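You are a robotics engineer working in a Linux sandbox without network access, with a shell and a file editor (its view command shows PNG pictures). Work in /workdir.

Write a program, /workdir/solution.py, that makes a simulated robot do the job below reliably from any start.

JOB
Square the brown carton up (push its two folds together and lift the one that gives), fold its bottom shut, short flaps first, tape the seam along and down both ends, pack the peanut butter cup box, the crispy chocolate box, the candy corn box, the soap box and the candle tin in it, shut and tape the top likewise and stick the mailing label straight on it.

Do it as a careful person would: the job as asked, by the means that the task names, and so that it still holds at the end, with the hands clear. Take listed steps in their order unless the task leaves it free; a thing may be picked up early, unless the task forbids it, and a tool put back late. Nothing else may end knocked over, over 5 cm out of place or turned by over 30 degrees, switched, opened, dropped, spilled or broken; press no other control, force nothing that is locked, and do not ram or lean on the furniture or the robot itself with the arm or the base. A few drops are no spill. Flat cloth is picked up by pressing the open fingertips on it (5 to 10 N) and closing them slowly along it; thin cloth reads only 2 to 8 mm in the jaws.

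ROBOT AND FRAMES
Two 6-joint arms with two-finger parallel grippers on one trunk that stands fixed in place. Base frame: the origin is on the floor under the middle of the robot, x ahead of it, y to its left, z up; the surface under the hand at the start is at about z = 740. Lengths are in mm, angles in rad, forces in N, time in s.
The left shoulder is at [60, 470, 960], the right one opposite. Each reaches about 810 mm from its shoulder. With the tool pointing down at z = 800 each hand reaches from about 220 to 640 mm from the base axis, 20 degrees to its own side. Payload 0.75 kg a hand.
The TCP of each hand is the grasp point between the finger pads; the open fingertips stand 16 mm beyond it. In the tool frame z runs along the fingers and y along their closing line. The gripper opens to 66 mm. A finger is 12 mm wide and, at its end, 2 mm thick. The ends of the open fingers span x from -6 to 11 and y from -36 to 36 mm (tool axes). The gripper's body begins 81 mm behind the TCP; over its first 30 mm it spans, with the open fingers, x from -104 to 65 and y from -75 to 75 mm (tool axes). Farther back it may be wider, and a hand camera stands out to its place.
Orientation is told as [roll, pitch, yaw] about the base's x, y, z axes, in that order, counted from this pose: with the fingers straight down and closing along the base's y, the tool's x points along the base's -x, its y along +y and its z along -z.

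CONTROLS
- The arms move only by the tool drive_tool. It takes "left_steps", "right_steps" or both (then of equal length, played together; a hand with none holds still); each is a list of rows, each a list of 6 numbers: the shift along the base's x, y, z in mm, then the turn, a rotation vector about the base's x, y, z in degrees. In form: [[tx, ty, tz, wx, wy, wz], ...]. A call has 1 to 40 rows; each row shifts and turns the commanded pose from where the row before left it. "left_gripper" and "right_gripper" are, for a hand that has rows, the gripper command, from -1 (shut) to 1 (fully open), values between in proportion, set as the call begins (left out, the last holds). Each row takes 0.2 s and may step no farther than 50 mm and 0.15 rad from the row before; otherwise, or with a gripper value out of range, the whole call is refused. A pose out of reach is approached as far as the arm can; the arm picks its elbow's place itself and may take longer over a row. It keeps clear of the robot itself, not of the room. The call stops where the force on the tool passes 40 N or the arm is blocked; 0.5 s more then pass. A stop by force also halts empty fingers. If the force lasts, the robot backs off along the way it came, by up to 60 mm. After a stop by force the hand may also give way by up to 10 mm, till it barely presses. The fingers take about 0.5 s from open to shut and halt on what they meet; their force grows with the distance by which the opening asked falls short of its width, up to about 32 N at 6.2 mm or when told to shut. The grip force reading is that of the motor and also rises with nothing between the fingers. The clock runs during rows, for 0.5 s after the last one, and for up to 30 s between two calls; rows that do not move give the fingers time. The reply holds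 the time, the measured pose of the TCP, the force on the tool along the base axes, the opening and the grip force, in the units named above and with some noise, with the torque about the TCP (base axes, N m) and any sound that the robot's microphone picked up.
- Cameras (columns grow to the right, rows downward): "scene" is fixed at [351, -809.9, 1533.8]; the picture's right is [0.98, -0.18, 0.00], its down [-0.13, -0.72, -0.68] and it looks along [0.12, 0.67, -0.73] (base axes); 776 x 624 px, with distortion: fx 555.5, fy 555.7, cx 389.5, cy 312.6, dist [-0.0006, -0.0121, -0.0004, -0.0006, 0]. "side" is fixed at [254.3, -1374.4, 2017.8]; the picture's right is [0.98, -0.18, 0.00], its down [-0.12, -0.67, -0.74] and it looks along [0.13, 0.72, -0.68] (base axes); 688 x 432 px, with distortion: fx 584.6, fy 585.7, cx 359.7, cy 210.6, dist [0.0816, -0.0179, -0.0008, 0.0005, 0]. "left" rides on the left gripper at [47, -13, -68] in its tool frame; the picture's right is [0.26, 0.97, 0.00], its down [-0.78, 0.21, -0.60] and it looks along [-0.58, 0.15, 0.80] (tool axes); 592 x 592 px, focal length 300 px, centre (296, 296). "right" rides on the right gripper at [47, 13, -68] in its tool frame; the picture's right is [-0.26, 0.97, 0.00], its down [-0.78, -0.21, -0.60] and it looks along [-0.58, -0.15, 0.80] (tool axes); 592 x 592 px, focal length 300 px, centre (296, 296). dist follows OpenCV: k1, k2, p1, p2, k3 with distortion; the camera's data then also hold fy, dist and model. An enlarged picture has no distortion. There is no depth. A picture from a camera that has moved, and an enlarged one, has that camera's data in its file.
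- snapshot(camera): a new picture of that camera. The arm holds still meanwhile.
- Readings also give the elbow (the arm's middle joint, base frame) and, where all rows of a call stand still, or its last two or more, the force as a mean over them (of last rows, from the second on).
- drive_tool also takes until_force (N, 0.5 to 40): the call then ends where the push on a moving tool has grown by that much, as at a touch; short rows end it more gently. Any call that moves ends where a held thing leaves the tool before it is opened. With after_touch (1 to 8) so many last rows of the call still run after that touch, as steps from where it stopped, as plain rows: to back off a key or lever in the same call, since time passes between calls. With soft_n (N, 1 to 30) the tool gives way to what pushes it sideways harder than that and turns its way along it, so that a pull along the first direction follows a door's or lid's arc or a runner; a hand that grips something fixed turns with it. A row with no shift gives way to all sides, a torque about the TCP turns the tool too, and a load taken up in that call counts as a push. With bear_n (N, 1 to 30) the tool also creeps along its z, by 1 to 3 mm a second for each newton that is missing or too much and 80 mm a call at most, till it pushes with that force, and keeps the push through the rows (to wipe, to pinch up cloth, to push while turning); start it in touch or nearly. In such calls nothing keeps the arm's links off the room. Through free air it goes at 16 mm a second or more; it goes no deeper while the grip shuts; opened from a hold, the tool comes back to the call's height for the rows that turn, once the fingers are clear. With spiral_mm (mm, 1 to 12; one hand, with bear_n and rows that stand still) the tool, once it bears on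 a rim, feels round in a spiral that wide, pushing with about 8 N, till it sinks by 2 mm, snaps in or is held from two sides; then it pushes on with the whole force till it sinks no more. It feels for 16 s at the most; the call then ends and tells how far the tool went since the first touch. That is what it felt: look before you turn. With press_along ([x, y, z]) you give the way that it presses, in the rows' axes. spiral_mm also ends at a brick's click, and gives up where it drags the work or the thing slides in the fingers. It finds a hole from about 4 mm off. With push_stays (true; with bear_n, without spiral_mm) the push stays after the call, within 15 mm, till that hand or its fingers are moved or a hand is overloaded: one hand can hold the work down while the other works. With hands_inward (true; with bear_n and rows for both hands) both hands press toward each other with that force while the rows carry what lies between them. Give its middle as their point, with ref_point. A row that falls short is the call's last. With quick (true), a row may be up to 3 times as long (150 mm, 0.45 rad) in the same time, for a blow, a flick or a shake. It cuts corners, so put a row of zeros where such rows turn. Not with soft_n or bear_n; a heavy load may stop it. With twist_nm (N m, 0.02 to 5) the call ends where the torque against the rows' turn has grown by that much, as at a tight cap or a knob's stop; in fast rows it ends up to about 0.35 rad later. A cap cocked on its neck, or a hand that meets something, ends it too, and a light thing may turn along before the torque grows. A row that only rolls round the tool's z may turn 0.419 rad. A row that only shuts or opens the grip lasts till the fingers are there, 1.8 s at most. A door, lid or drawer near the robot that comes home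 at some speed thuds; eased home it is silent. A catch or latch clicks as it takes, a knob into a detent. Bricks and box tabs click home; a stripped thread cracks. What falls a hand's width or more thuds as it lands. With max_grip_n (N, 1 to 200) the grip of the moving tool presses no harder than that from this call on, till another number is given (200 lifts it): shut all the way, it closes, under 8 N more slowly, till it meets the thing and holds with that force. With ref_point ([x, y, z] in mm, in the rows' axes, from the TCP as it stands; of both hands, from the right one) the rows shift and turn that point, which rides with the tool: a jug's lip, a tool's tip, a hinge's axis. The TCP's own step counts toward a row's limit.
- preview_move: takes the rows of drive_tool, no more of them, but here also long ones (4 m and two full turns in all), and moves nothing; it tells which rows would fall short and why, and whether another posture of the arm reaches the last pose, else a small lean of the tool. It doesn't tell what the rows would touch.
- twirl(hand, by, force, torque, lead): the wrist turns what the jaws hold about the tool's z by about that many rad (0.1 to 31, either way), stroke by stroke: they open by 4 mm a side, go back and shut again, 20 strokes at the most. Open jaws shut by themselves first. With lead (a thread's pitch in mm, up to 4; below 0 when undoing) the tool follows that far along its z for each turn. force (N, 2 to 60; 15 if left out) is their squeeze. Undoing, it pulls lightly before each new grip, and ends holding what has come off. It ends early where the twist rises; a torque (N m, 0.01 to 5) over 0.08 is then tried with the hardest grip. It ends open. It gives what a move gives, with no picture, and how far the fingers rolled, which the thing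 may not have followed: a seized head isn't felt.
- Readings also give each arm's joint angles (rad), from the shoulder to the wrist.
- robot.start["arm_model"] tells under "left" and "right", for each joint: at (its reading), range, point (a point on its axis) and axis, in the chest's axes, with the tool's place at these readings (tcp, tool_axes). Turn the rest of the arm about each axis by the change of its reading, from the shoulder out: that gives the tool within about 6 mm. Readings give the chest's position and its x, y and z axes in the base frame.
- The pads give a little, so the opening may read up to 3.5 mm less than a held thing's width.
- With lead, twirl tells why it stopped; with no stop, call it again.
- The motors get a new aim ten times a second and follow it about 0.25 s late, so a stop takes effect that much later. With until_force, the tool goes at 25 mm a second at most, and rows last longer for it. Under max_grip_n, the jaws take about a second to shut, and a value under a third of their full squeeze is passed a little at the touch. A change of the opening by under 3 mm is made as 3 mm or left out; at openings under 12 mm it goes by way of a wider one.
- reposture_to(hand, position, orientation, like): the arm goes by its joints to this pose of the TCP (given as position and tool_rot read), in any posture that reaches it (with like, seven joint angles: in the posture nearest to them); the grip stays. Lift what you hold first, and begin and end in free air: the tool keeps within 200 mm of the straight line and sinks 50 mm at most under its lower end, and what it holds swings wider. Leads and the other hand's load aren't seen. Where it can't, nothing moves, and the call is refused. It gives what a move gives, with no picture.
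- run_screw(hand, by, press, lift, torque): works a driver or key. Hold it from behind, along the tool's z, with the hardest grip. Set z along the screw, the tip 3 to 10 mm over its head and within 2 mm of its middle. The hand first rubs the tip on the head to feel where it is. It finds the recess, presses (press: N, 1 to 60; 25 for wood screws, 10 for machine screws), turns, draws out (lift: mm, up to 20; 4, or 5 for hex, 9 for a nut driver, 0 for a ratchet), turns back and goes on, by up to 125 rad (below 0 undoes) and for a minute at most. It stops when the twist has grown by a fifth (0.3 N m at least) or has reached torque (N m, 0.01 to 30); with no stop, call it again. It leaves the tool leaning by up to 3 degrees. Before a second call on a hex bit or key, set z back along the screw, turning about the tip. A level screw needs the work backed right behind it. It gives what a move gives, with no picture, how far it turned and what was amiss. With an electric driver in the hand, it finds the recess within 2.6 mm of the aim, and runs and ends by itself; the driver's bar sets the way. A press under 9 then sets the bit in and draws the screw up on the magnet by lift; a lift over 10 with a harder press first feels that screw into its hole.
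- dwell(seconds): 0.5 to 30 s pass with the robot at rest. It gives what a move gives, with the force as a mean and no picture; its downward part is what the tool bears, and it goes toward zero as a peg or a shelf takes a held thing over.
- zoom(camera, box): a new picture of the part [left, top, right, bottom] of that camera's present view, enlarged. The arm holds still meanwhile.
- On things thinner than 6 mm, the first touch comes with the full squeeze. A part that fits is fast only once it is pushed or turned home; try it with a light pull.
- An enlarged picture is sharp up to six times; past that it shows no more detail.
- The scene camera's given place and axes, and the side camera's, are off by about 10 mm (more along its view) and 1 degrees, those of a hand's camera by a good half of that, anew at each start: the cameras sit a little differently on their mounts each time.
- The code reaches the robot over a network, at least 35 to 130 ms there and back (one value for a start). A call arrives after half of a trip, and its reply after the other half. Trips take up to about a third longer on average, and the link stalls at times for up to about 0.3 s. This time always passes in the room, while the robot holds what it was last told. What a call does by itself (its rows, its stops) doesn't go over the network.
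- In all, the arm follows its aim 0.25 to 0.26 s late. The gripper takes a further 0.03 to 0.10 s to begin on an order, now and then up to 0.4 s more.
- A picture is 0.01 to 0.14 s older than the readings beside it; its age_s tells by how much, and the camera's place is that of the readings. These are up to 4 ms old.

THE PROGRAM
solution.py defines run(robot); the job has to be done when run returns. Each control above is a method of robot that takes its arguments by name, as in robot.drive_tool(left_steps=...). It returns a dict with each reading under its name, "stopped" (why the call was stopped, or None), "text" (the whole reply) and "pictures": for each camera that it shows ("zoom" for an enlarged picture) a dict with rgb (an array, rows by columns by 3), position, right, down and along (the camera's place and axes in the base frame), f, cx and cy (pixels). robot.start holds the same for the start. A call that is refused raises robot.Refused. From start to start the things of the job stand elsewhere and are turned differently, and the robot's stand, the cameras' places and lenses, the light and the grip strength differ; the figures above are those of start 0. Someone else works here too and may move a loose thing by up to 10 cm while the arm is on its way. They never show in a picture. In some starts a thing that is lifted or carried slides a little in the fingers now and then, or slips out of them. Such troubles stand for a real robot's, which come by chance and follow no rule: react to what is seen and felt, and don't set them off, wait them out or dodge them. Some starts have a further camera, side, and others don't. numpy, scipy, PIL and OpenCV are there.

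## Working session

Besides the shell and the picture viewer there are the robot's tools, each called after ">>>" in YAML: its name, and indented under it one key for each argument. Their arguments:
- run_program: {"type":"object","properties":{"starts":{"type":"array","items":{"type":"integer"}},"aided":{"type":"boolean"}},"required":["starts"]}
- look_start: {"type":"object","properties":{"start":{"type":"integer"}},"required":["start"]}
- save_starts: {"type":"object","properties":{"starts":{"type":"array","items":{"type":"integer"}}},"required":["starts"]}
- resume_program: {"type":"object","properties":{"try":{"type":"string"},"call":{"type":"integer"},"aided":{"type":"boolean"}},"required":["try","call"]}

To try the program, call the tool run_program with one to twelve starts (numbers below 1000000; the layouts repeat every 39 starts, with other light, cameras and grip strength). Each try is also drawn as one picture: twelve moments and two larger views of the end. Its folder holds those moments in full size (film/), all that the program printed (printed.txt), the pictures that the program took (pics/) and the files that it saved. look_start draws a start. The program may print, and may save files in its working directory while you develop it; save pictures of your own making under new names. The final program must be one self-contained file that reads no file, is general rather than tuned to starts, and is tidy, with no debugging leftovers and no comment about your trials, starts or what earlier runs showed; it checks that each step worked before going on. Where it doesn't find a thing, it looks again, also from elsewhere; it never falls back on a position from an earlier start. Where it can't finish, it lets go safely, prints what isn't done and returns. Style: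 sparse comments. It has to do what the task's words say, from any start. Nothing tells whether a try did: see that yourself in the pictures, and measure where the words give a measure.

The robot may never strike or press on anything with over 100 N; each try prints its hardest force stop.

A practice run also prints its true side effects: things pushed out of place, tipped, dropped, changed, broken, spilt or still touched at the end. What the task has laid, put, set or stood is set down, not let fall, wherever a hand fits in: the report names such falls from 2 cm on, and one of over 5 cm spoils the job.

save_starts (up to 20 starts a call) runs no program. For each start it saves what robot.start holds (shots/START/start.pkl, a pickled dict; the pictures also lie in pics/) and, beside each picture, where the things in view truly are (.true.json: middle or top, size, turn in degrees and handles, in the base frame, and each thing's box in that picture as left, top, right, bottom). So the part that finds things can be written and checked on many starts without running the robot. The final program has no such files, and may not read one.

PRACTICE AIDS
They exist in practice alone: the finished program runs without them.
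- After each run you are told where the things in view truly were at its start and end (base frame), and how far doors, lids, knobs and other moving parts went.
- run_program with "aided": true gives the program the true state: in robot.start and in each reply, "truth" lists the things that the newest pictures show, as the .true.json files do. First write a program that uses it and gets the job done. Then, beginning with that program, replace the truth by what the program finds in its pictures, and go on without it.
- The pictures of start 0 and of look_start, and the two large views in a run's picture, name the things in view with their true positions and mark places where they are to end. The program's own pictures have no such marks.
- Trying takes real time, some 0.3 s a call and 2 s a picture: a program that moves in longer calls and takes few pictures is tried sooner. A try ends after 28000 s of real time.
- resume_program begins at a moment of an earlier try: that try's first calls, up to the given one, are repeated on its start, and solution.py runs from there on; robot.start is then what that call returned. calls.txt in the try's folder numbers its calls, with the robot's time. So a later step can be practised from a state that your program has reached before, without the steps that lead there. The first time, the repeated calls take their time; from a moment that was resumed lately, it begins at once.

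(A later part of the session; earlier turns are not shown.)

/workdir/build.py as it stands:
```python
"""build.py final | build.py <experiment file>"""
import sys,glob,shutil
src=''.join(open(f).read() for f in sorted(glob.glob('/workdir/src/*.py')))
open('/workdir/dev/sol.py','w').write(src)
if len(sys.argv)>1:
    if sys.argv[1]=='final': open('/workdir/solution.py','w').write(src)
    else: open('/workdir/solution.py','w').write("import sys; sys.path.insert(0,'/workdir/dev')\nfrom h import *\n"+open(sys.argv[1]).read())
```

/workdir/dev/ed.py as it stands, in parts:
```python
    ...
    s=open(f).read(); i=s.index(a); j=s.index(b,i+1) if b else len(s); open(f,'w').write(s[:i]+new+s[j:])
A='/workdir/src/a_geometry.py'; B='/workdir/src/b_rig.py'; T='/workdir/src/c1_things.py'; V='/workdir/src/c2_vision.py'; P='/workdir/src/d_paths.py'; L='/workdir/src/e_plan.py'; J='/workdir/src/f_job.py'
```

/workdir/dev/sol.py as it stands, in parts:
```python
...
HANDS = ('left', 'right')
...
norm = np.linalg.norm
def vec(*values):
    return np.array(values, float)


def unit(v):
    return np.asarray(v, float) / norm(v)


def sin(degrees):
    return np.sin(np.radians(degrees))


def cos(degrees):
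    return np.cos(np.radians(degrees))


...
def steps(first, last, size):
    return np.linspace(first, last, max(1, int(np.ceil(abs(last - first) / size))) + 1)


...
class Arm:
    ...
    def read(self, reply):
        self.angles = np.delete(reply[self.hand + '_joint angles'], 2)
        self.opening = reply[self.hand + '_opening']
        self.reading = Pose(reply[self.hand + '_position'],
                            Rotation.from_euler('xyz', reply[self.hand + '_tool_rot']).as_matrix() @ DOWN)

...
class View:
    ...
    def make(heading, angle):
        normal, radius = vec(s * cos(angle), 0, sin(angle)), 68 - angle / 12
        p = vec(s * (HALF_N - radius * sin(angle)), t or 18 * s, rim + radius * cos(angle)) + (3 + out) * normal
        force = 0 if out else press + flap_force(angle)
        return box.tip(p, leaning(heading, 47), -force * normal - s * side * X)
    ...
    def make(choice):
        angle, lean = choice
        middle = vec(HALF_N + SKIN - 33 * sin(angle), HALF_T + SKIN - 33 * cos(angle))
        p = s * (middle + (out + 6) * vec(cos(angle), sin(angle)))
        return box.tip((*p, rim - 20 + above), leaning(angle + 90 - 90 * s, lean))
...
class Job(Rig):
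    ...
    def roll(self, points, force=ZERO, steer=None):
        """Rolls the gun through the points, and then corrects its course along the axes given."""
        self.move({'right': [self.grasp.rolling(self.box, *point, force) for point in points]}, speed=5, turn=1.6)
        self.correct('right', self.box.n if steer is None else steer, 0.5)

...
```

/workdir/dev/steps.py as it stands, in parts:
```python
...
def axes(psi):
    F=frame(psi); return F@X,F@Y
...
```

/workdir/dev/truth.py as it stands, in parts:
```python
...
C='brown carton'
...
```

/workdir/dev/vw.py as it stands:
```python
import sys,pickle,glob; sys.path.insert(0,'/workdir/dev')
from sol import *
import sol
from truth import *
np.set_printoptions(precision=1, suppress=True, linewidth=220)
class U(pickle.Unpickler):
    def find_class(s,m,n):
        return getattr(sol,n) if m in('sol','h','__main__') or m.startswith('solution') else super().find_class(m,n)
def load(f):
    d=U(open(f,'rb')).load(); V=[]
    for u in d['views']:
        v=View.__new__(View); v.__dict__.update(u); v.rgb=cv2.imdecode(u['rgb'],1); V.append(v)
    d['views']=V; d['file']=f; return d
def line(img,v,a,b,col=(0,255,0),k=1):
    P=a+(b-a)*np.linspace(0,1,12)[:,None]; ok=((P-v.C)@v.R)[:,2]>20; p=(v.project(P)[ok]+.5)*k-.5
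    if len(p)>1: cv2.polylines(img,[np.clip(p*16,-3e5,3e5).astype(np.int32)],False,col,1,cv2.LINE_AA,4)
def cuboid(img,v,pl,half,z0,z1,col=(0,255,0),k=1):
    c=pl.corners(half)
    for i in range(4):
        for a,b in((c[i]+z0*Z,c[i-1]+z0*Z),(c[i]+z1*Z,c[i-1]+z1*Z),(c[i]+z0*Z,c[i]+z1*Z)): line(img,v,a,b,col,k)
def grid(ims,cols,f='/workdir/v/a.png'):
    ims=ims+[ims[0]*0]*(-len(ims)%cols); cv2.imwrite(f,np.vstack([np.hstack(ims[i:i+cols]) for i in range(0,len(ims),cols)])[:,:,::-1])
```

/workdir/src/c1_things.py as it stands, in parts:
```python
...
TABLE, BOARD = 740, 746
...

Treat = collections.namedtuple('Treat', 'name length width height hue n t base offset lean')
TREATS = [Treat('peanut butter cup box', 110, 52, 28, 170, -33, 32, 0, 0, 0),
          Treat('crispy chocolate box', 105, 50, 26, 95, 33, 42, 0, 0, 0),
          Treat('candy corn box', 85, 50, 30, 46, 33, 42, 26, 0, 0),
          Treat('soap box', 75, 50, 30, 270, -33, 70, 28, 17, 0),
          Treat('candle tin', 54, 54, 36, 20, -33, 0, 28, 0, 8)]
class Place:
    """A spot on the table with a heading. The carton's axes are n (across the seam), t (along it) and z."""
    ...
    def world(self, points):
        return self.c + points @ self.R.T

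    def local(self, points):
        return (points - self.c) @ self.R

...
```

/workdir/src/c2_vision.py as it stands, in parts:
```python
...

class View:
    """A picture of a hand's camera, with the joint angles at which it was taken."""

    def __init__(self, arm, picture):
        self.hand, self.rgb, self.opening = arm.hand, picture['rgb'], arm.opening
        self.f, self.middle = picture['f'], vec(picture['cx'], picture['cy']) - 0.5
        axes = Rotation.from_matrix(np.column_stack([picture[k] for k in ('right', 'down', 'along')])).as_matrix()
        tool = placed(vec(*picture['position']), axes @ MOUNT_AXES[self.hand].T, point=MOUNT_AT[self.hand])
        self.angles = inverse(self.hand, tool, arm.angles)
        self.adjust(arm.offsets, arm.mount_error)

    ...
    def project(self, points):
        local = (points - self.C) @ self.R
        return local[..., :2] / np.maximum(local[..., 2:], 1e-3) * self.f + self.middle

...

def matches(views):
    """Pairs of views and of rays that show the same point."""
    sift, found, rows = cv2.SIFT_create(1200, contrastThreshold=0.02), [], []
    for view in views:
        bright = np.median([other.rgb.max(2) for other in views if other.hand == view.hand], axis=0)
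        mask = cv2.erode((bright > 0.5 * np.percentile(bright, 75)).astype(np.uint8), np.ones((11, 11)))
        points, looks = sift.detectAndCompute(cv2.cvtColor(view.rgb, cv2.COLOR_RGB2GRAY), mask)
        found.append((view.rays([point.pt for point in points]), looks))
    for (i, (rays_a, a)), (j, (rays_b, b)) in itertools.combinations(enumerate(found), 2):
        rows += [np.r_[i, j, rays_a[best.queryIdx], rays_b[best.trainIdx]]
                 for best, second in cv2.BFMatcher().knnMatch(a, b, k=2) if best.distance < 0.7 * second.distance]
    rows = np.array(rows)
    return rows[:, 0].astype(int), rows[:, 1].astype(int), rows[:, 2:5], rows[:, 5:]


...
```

```bash
cd /workdir && cat > /tmp/a.py <<'E'
from vw import *
d=load('runs/100_start6/vw/020_things.pkl')
grid([cv2.resize(v.rgb,(480,480),interpolation=cv2.INTER_AREA) for v in d['views']],4)
for k,t in d['truth'].items(): print(k,{a:b for a,b in t.items() if a not in('name','box')})
E
./py /tmp/a.py
```

```text
brown carton {'centre': [483.0, 37.0, 742.0], 'size': [240.0, 101.0, 4.0], 'yaw': -93.0, 'tilt': 0, 'foot_top_z': [740.0, 744.0]}
peanut butter cup box {'centre': [678.0, 377.0, 760.0], 'size': [110.0, 52.0, 28.0], 'yaw': -36.0, 'tilt': 0, 'foot_top_z': [746.0, 774.0]}
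brown carton inside {'top': [439.0, 40.0, 829.0], 'size': [228.0, 158.0], 'yaw': -93.0}
crispy chocolate box {'centre': [624.0, 302.0, 759.0], 'size': [105.0, 50.0, 26.0], 'yaw': -34.0, 'tilt': 0, 'foot_top_z': [746.0, 772.0]}
candy corn box {'centre': [568.0, 456.0, 761.0], 'size': [85.0, 50.0, 30.0], 'yaw': -39.0, 'tilt': 0, 'foot_top_z': [746.0, 776.0]}
soap box {'centre': [518.0, 377.0, 761.0], 'size': [75.0, 50.0, 30.0], 'yaw': -36.0, 'tilt': 0, 'foot_top_z': [746.0, 776.0]}
candle tin {'centre': [465.0, 463.0, 764.0], 'size': [54.0, 54.0, 36.0], 'yaw': -126.0, 'tilt': 0, 'foot_top_z': [746.0, 782.0]}
mailing label {'centre': [503.0, -470.0, 821.0], 'size': [76.0, 114.0, 0.0], 'yaw': -98.0, 'tilt': 0, 'foot_top_z': [820.0, 822.0]}
brown carton left bottom flap {'centre': [395.0, 77.0, 749.0], 'handles': [[359.0, 52.0, 750.0]], 'moves': 'turns', 'axis': [-0.06, -1.0, 0.04], 'pivot': [438.0, 75.0, 749.0], 'now': 0.0, 'shut_open': [90.0, 0.0]}
brown carton back bottom flap {'centre': [380.0, -127.0, 752.0], 'handles': [[343.0, -164.0, 752.0]], 'moves': 'turns', 'axis': [-0.06, -1.0, 0.0], 'pivot': [423.0, -130.0, 752.0], 'now': 0.0, 'shut_open': [90.0, 0.0]}
brown carton right bottom flap {'centre': [381.0, -162.0, 745.0], 'handles': [[348.0, -133.0, 744.0]], 'moves': 'turns', 'axis': [0.06, 1.0, -0.04], 'pivot': [425.0, -165.0, 745.0], 'now': 0.2, 'shut_open': [90.0, 0.0]}
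brown carton back wall {'centre': [473.0, -133.0, 752.0], 'moves': 'turns', 'axis': [-1.0, 0.06, 0.0], 'pivot': [466.0, -252.0, 750.0], 'now': 178.0, 'shut_open': [90.0, 0.0]}
brown carton left wall {'centre': [485.0, 72.0, 749.0], 'moves': 'turns', 'axis': [-1.0, 0.06, 0.0], 'pivot': [480.0, -13.0, 750.0], 'now': 2.0, 'shut_open': [90.0, 0.0]}
brown carton right wall {'centre': [471.0, -168.0, 745.0], 'moves': 'turns', 'axis': [-1.0, 0.06, 0.0], 'pivot': [476.0, -83.0, 744.0], 'now': 2.0, 'shut_open': [90.0, 0.0]}
brown carton front bottom flap {'centre': [389.0, 42.0, 742.0], 'handles': [[357.0, 83.0, 742.0]], 'moves': 'turns', 'axis': [0.06, 1.0, 0.0], 'pivot': [432.0, 40.0, 742.0], 'now': -0.0, 'shut_open': [90.0, 0.0]}
brown carton back top flap {'centre': [567.0, -138.0, 752.0], 'handles': [[602.0, -140.0, 752.0]], 'moves': 'turns', 'axis': [0.06, 1.0, 0.0], 'pivot': [524.0, -135.0, 752.0], 'now': 0.0, 'shut_open': [90.0, 0.0]}
black tape gun {'centre': [517.0, -328.0, 775.0], 'size': [307.0, 125.0, 58.0], 'yaw': -8.0, 'tilt': 0, 'foot_top_z': [746.0, 804.0], 'handles': [[422.0, -331.0, 775.0]]}
tool board {'centre': [508.0, -396.0, 743.0], 'size': [280.0, 330.0, 6.0], 'yaw': -98.0, 'tilt': 0, 'foot_top_z': [740.0, 746.0]}
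label feeder {'centre': [528.0, -473.0, 783.0], 'size': [120.0, 118.0, 75.0], 'yaw': -98.0, 'tilt': 0, 'foot_top_z': [746.0, 821.0]}
treat board {'centre': [574.0, 396.0, 743.0], 'size': [200.0, 320.0, 6.0], 'yaw': -126.0, 'tilt': 0, 'foot_top_z': [740.0, 746.0]}
brown carton right top flap {'centre': [561.0, -173.0, 745.0], 'handles': [[596.0, -175.0, 745.0]], 'moves': 'turns', 'axis': [-0.06, -1.0, 0.04], 'pivot': [518.0, -170.0, 745.0], 'now': -0.0, 'shut_open': [90.0, 0.0]}
```

View /workdir/v/a.png

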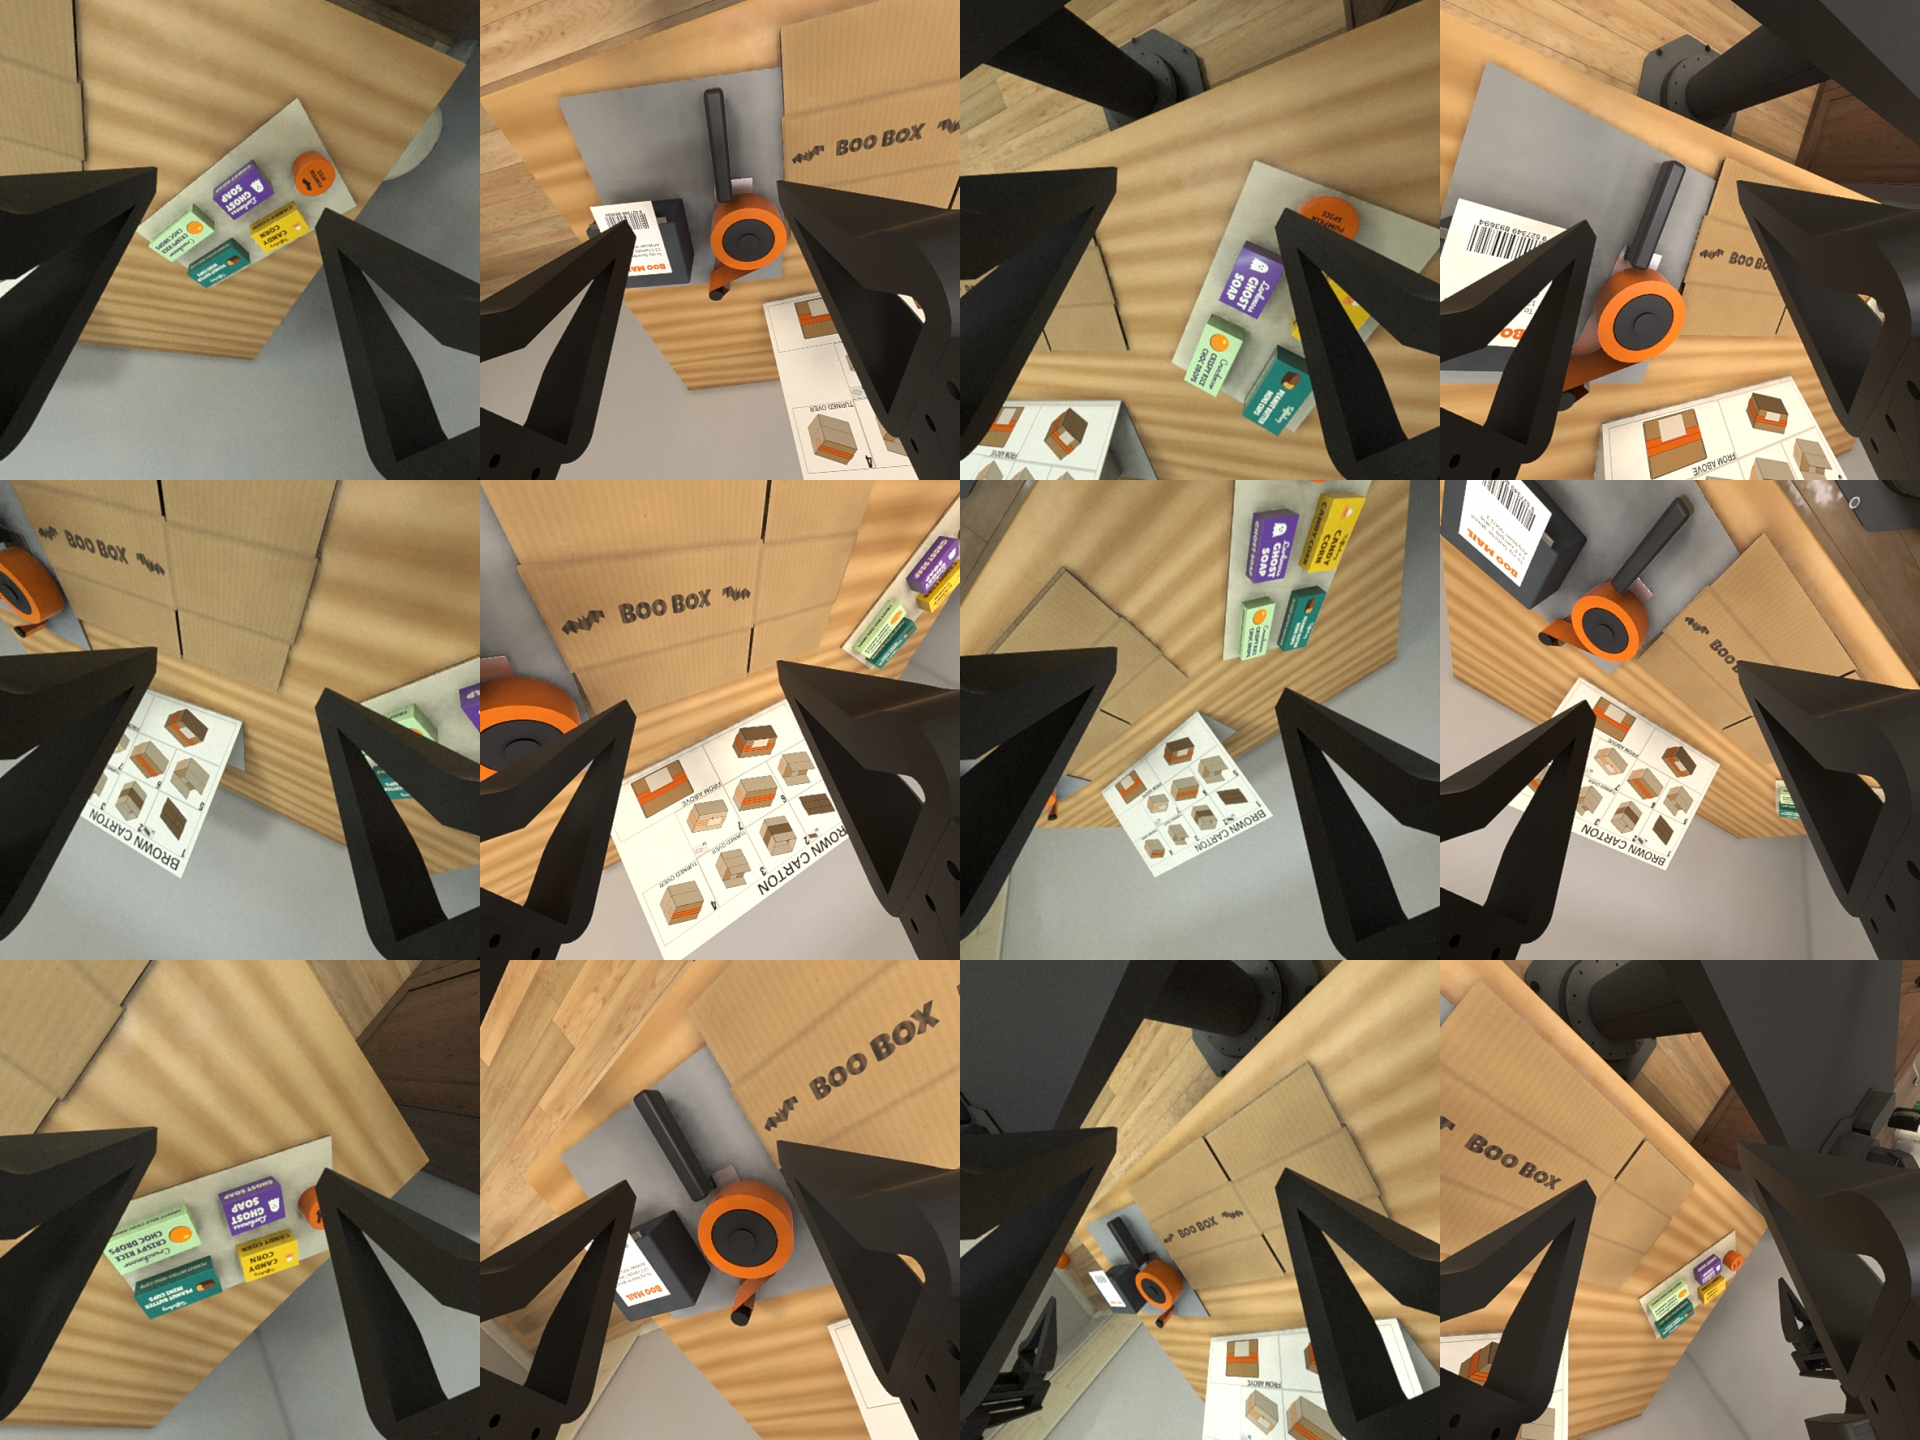

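```bash
cd /workdir && cat > /tmp/a.py <<'E'
from vw import *
ims=[]
for n in (24,53,66,77,89,102,165,188,201,324,334,431):
    d=load(f'runs/099_start22/vw/{n:03d}_carton.pkl')
    ims+=[cv2.resize(v.rgb,(330,330),interpolation=cv2.INTER_AREA) for v in d['views']]
grid(ims,6)
E
./py /tmp/a.py
```

```text
(no output)
```

View /workdir/v/a.png

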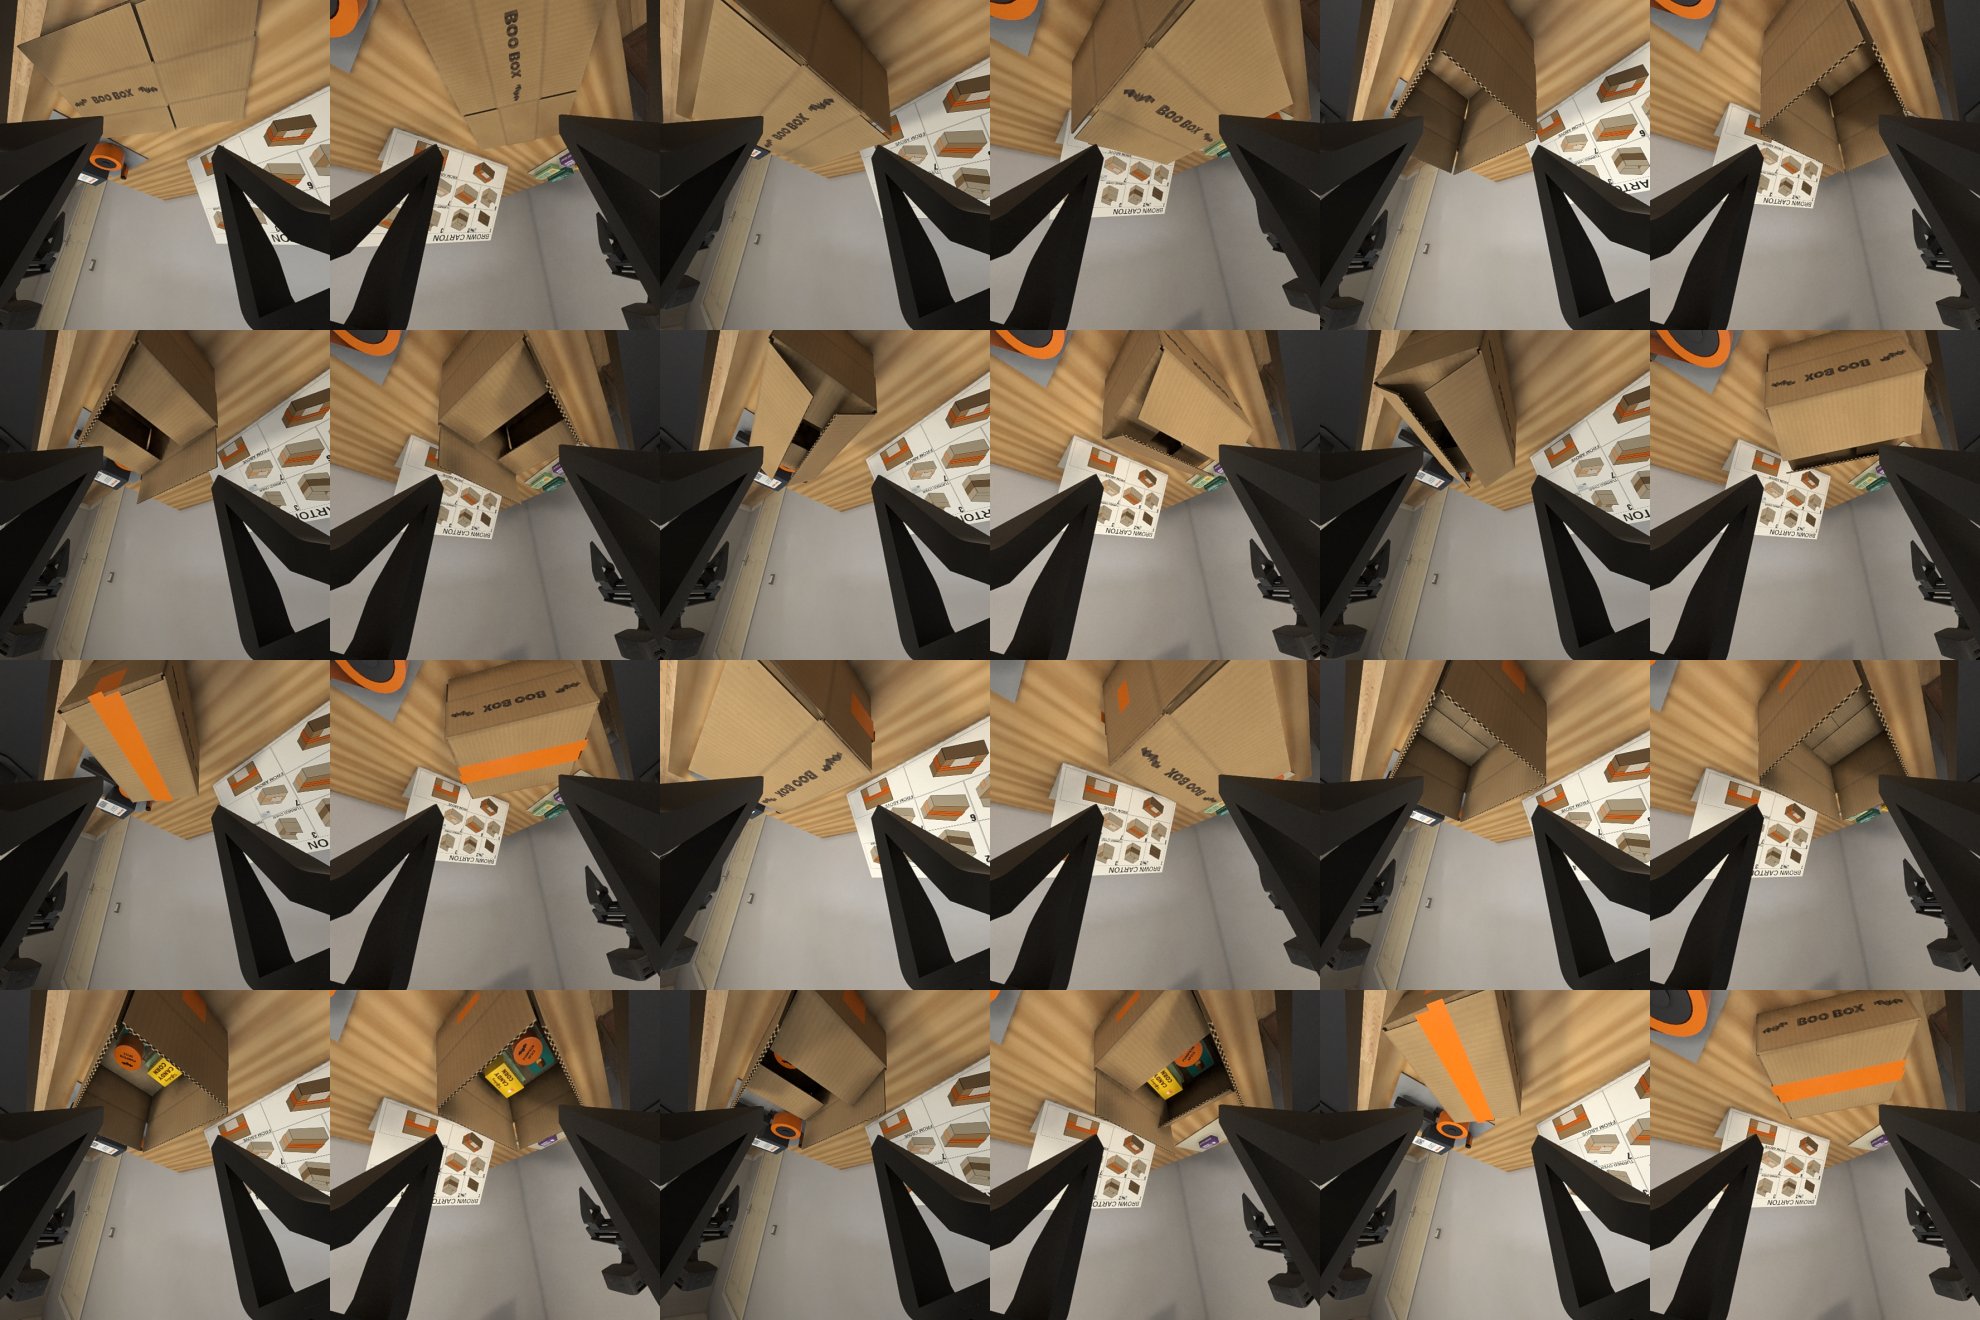

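```bash
cd /workdir && cat > /tmp/a.py <<'E'
from vw import *
ims=[]
for f in ('099_start22/vw/106_gun','099_start22/vw/108_gun','099_start22/vw/204_treat','099_start22/vw/208_treat','099_start22/vw/434_label','099_start22/vw/307_treat','099_start22/vw/117_grasp','099_start22/vw/444_inhand'):
    d=load(f'runs/{f}.pkl')
    ims+=[cv2.resize(v.rgb,(400,400),interpolation=cv2.INTER_AREA) for v in d['views']]
grid(ims,5)
E
./py /tmp/a.py
```

```text
(no output)
```

View /workdir/v/a.png

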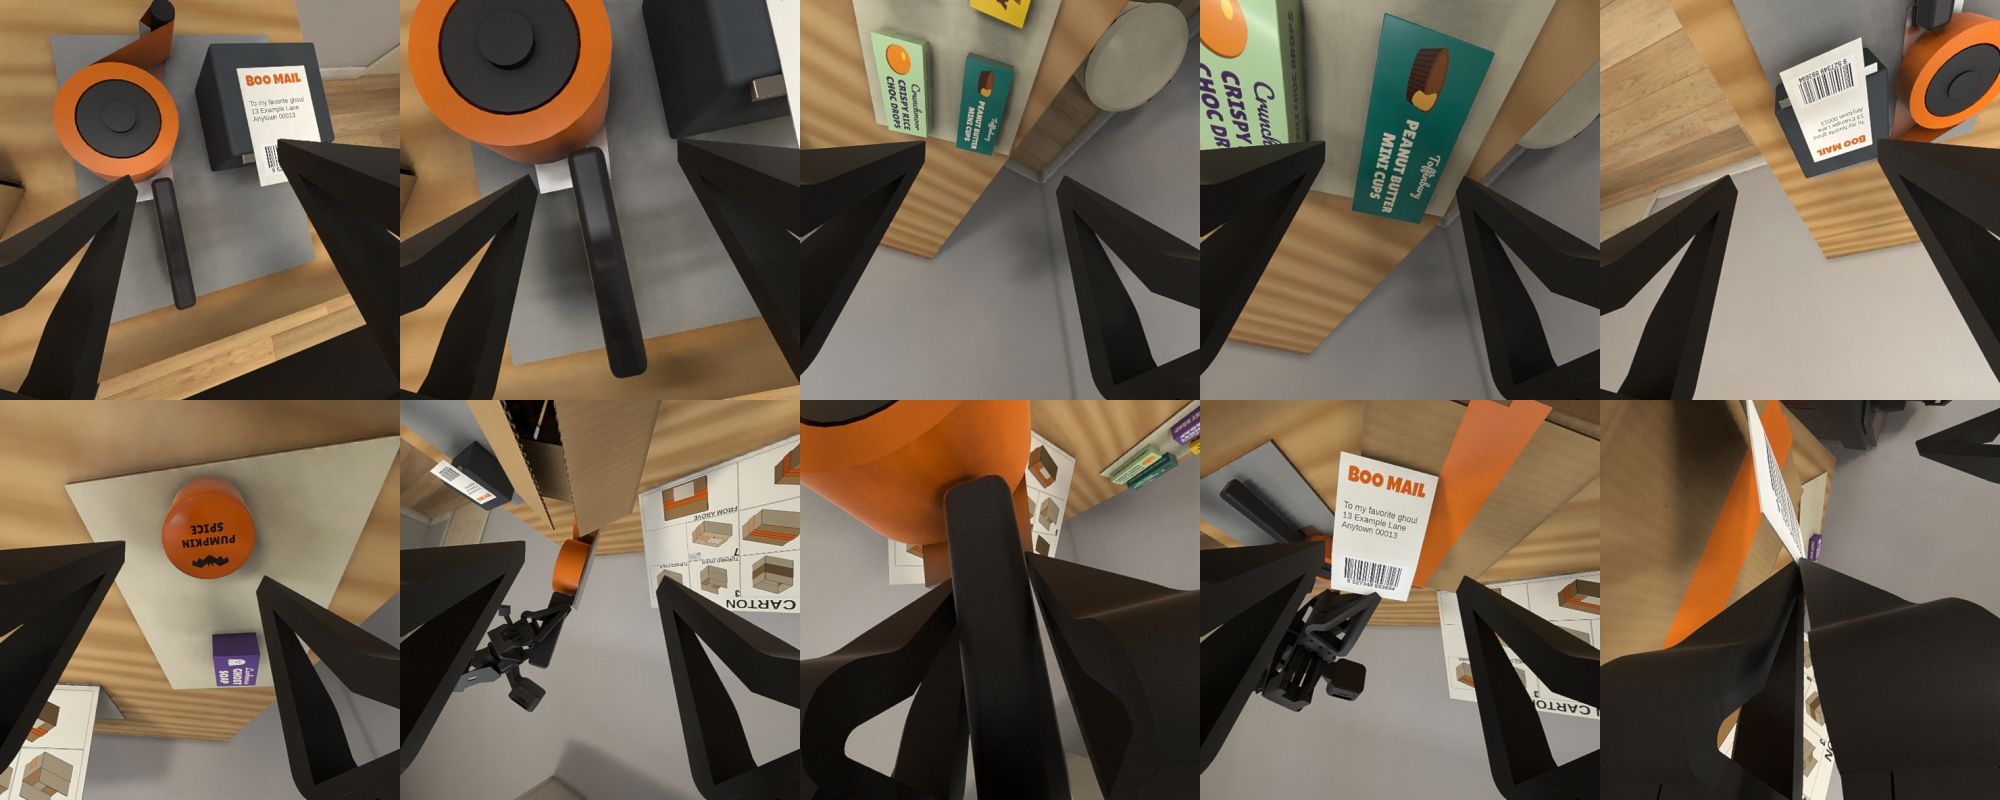

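```bash
cd /workdir && cat dev/ed.py && cat > src/c3_models.py <<'E'


# ---------------------------------------------------------------- models, and how they fit the pictures

class Block:
    def __init__(self, centre, half, axes=np.eye(3)):
        self.centre, self.half, self.axes = vec(*centre), vec(*half), axes

    def edges(self):
        """Points along the edges, each with a second one that gives the direction."""
        found = []
        for k in np.flatnonzero(self.half > 5):
            along = np.roll(vec(1, 0, 0), k) * self.half
            count = int(np.ceil(self.half[k] / 4))
            line = ((np.arange(count) * 2 + 1) / count - 1)[:, None] * along
            corners = np.roll(vec([0, 1, 1], [0, 1, -1], [0, -1, 1], [0, -1, -1]), k, 1) * self.half
            points = (corners[:, None] + line).reshape(-1, 3)
            found.append(np.stack([points, points + unit(along)], 1))
        return self.centre + np.concatenate(found) @ self.axes.T

    def hides(self, points, eye):
        start, way = (eye - self.centre) @ self.axes, (points - eye) @ self.axes + 1e-9
        a, b = (0.3 - self.half - start) / way, (self.half - 0.3 - start) / way
        enters, leaves = np.minimum(a, b).max(1), np.maximum(a, b).min(1)
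        return (enters < leaves) & (enters < 1) & (leaves > 0)

    def top(self, share=0.75):
        """Points spread over the upper face."""
        grid = [(x, y, 1) for x in np.linspace(-share, share, 5) for y in np.linspace(-share, share, 3)]
        return self.centre + (np.array(grid) * self.half) @ self.axes.T


def circle(centre, radius):
    angles = steps(0, 360, 460 / radius)[1:, None] + vec(0, 0.1)
    return vec(*centre) + radius * np.stack([cos(angles), sin(angles), 0 * angles], -1)


class Model:
    """A thing's blocks, further edges and coloured spots, in its own axes."""

    def __init__(self, blocks=(), edges=(), **spots):
        self.blocks, self.spots = blocks, spots
        self.edges = np.concatenate([block.edges() for block in blocks] + list(edges))
        self.radius = np.sqrt((self.edges[:, 0, :2] ** 2).sum(1).mean())

    def visible(self, points, eye):
        return ~np.any([block.hides(points, eye) for block in self.blocks] + [np.zeros(len(points), bool)], 0)


def evidence(views, model, places, blur, thin=1):
    """For each place (x, y, yaw): how many of the model's points the pictures bear out, and how many are in view."""
    found, seen = np.zeros((2, len(places)))
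    c, s, zero = cos(places[:, 2]), sin(places[:, 2]), np.zeros(len(places))
    moves = np.array([[c, -s, zero, places[:, 0]], [s, c, zero, places[:, 1]], [zero, zero, zero + 1, zero]])
    middle = Place(*places.mean(0))
    for view in views:
        eye = middle.local(view.C)
        camera = view.R.T @ (moves.transpose(2, 0, 1) - view.C[:, None] * (0, 0, 0, 1))

        def pixels(points):
            x, y, z = (camera[..., :3] @ points.T + camera[..., 3:]).astype(np.float32).transpose(1, 0, 2)
            return (x + 1j * y) / np.maximum(z, 1) * view.f + complex(*view.middle)
        edges = model.edges[model.visible(model.edges[:, 0], eye)][::thin]
        if len(edges):
            at = pixels(edges[:, 0])
            level = int(np.clip(np.log2(blur * view.f / norm(edges[:, 0].mean(0) - eye)) + 0.5, 0, 4))
            turn = pixels(edges[:, 1]) - at + 1e-9
            turn = turn / turn.conj()
            lines = sample(view.lines[level], at / 2 ** level).view(np.complex64)
            found += np.clip((lines[..., 0] / turn + lines[..., 1] / turn ** 2).real / 2, -0.2, 1).sum(1)
            seen += sample(view.free, at).sum(1)
        for colour, points in model.spots.items():
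            at = pixels(points)
            found += 2 / thin * sample(view.likeness(colour), at / 2).sum(1)
            seen += 2 / thin * sample(view.free, at).sum(1)
    return found, seen


def merit(views, model, places, blur, thin=1):
    found, seen = evidence(views, model, np.reshape(places, (-1, 3)), blur, thin)
    return found - 0.2 * seen


def support(views, model, place):
    """The share of the model that the pictures bear out."""
    found, seen = evidence(views, model, place.values[None], 1.5)
    return found[0] / max(seen[0], 0.4 * len(model.edges))


def around(values, reach, turn, step, radius):
    spans = [step * np.arange(-int(r / step), int(r / step) + 1) for r in (reach, reach, np.radians(turn) * radius)]
    return values + np.stack(np.meshgrid(*spans), -1).reshape(-1, 3) * (1, 1, np.degrees(1 / radius))


def refined(views, model, values, step, turning=True):
    while step > 0.4:
        step /= 2
        places = around(values, 2.01 * step, np.degrees(2.01 * step / model.radius) * turning, step, model.radius)
        values = places[merit(views, model, places, max(step, 1)).argmax()]
    return values


def search(views, model, guess, reach, turn, tries=3):
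    """The place within reach and turn of the guess that the pictures bear out best."""
    step = np.clip(reach / 4, 4, 10)
    places = around(guess.values, reach, turn, step, model.radius)
    parts = np.array_split(places, len(places) // 3000 + 1)
    merits = np.concatenate([merit(views, model, part, 0.8 * step, 1 + len(model.edges) // 150) for part in parts])
    results = []
    for _ in range(tries):
        best = places[merits.argmax()]
        results.append(refined(views, model, best, step, turn > 0))
        merits[norm((places - best) * (1, 1, np.radians(model.radius)), axis=1) < 2.5 * step] = -np.inf
    return Place(*max(results, key=lambda values: merit(views, model, values, 1)[0]))


def best_value(views, make, place, values, blur):
    """The value for which the model that is made from it fits best."""
    return max(values, key=lambda value: merit(views, make(value), place.values, blur)[0])
E
cat > /tmp/e.py <<'E'
from ed import *
E
python3 - <<'E'
f='/workdir/src/c2_vision.py'; s=open(f).read()
s=s.replace('''

def matches(views):''','''
    def prepare(self, fingers, wood):
        """Works out the picture's lines, and its colours as they differ from the table's."""
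        self.free = np.ones(self.rgb.shape[:2], np.float32) if self.opening < 60 else np.float32(~fingers)
        self.tints, self.likenesses = tints(cv2.pyrDown(self.rgb)) - wood, {}
        smooth = cv2.GaussianBlur(np.log(np.float32(self.rgb) + 16), (0, 0), 1)
        slope = (cv2.Sobel(smooth, -1, 1, 0) + 1j * cv2.Sobel(smooth, -1, 0, 1)) / 8
        turn = (slope ** 2).mean(2)
        strength = np.sqrt(np.abs(turn))
        across, grid = np.exp(0.5j * np.angle(turn)), np.add.outer(1j * np.arange(len(turn)), np.arange(turn.shape[1]))
        crest = (strength >= sample(strength, grid + across)) & (strength > sample(strength, grid - across))
        weight = crest * self.free * np.clip((strength - 0.006) / 0.02, 0, 1)
        lines = np.complex64(np.dstack([-weight * across ** 2, weight * across ** 4])).view(np.float32)
        self.lines = [2.5 * cv2.GaussianBlur(lines, (0, 0), 1)]
        for _ in range(4):
            self.lines.append(2 * cv2.pyrDown(self.lines[-1]))
        return self

    def likeness(self, colour):
        """How much more each pixel is like that colour than like the others."""
        if not self.likenesses:
            odds = {name: np.exp(-(((self.tints - np.float32(tint)) / (0.16, 0.22, 0.45)) ** 2).sum(2))
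                    for name, tint in PALETTE.items()}
            total = (sum(odds.values()) + 0.002) / (self.free[::2, ::2] + 1e-9)
            self.likenesses = {name: np.float32(odd / total) for name, odd in odds.items()}
        return self.likenesses[colour]


def tints(rgb):
    r, g, b = np.moveaxis(np.log(np.float32(rgb) + 10), -1, 0)
    return np.stack([r - g, b - g, (r + g + b) / 3], -1)


def sample(image, at):
    """The image's values at pixels given as complex numbers; zero outside it."""
    return cv2.remap(image, np.float32(at.real), np.float32(at.imag), cv2.INTER_LINEAR)


def fingers_in(views):
    """Where the open fingers are in the pictures of one hand: they stay dark in all of them."""
    bright = np.sort([view.rgb.max(2) for view in views], axis=0)[-2]
    dark = cv2.medianBlur(np.uint8(bright < 0.45 * np.percentile(bright, 75)), 5)
    return cv2.dilate(dark, np.ones((9, 9))) > 0


def wood_in(views, fingers):
    """The colour of the table's middle, as one hand's camera shows it."""
    points = np.stack(np.meshgrid(np.arange(380, 620, 8), np.arange(-200, 200, 8), TABLE), -1).reshape(1, -1, 3)
    found = []
    for view in views:
        at = view.project(points) @ (1, 1j)
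        found.append(sample(view.rgb, at)[sample(np.float32(~fingers), at) > 0.99])
    return np.median(tints(np.concatenate(found)), axis=0)


def matches(views):''')
s=s.replace('''

class View:''','''PALETTE = {'wood': (0, 0, 0), 'grey': (-0.18, 0.27, 0), 'white': (-0.2, 0.33, 0.55), 'dark': (-0.19, 0.37, -0.9),
           'orange': (0.44, -0.42, -0.3), 'teal': (-0.81, 0.26, -0.47), 'green': (-0.31, 0.11, 0.21),
           'yellow': (-0.01, -1.03, -0.17), 'purple': (-0.04, 0.72, -0.3)}


class View:''')
open(f,'w').write(s)
f='/workdir/src/c1_things.py'; s=open(f).read()
s=s.replace("height hue n","height colour n")
for a,b in(("28, 170,","28, 'teal',"),("26, 95,","26, 'green',"),("30, 46,","30, 'yellow',"),("30, 270,","30, 'purple',"),("36, 20,","36, 'orange',")): s=s.replace(a,b)
open(f,'w').write(s)
E
python3 build.py
cat >> dev/vw.py <<'E'
SURVEY={'082':'067','093':'067','097':'067','098':'067'}
_eyes={}
def eyes(f):
    run=f.split('/')[-3]; run=SURVEY.get(run[:3],run[:3])+run[3:]
    if run not in _eyes:
        V=load(sorted(glob.glob(f'/workdir/runs/{run}/vw/*_things.pkl'))[0])['views']; e={}
        for h in HANDS:
            own=[v for v in V if v.hand==h]; m=fingers_in(own); e[h]=(m,wood_in(own,m))
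        _eyes[run]=e
    return _eyes[run]
def ready(f):
    d=load(f); e=eyes(f)
    for v in d['views']: v.prepare(*e[v.hand])
    return d
def overlay(v,items,k=1,col=(0,255,0)):
    img=cv2.resize(v.rgb,None,fx=k,fy=k,interpolation=cv2.INTER_CUBIC)
    for m,pl in items:
        E=m.edges[m.visible(m.edges[:,0],pl.local(v.C))]; a=pl.world(E[:,0]); d=(E[:,1]-E[:,0]); d=d/norm(d,axis=1)[:,None]; b=pl.world(E[:,0]+2*d)
        ok=((a-v.C)@v.R)[:,2]>20
        for p,q in zip(v.project(a[ok]),v.project(b[ok])):
            if abs(p).max()<2000: cv2.line(img,tuple(np.int32(((p+.5)*k-.5)*16)),tuple(np.int32(((q+.5)*k-.5)*16)),col,1,cv2.LINE_AA,4)
    return img
E
cat > /tmp/a.py <<'E'
from vw import *
import time
t=time.time(); d=ready('runs/100_start6/vw/020_things.pkl'); print(time.time()-t)
ims=[]
cols={'wood':(150,110,60),'grey':(128,128,128),'white':(255,255,255),'dark':(30,30,60),'orange':(255,120,0),'teal':(0,140,140),'green':(140,255,140),'yellow':(255,255,0),'purple':(160,0,255)}
for i in (4,5,8,11):
    v=d['views'][i]; L=v.lines[0]; ims.append(np.uint8(np.clip(np.hypot(L[...,0],L[...,1]),0,1)*255)[...,None].repeat(3,2))
for i in (4,5,8,11):
    v=d['views'][i]; ims.append(cv2.resize(np.uint8(sum(v.likeness(c)[...,None]*np.array(k) for c,k in cols.items())),(592,592)))
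grid([cv2.resize(i,(500,500),interpolation=cv2.INTER_AREA) for i in ims],4)
E
./py /tmp/a.py
```

```text
def sub(f,a,b):
    s=open(f).read(); assert a in s,(f,a); open(f,'w').write(s.replace(a,b,1))
def between(f,a,b,new):
    s=open(f).read(); i=s.index(a); j=s.index(b,i+1) if b else len(s); open(f,'w').write(s[:i]+new+s[j:])
A='/workdir/src/a_geometry.py'; B='/workdir/src/b_rig.py'; T='/workdir/src/c1_things.py'; V='/workdir/src/c2_vision.py'; P='/workdir/src/d_paths.py'; L='/workdir/src/e_plan.py'; J='/workdir/src/f_job.py'
1.0473878383636475
```

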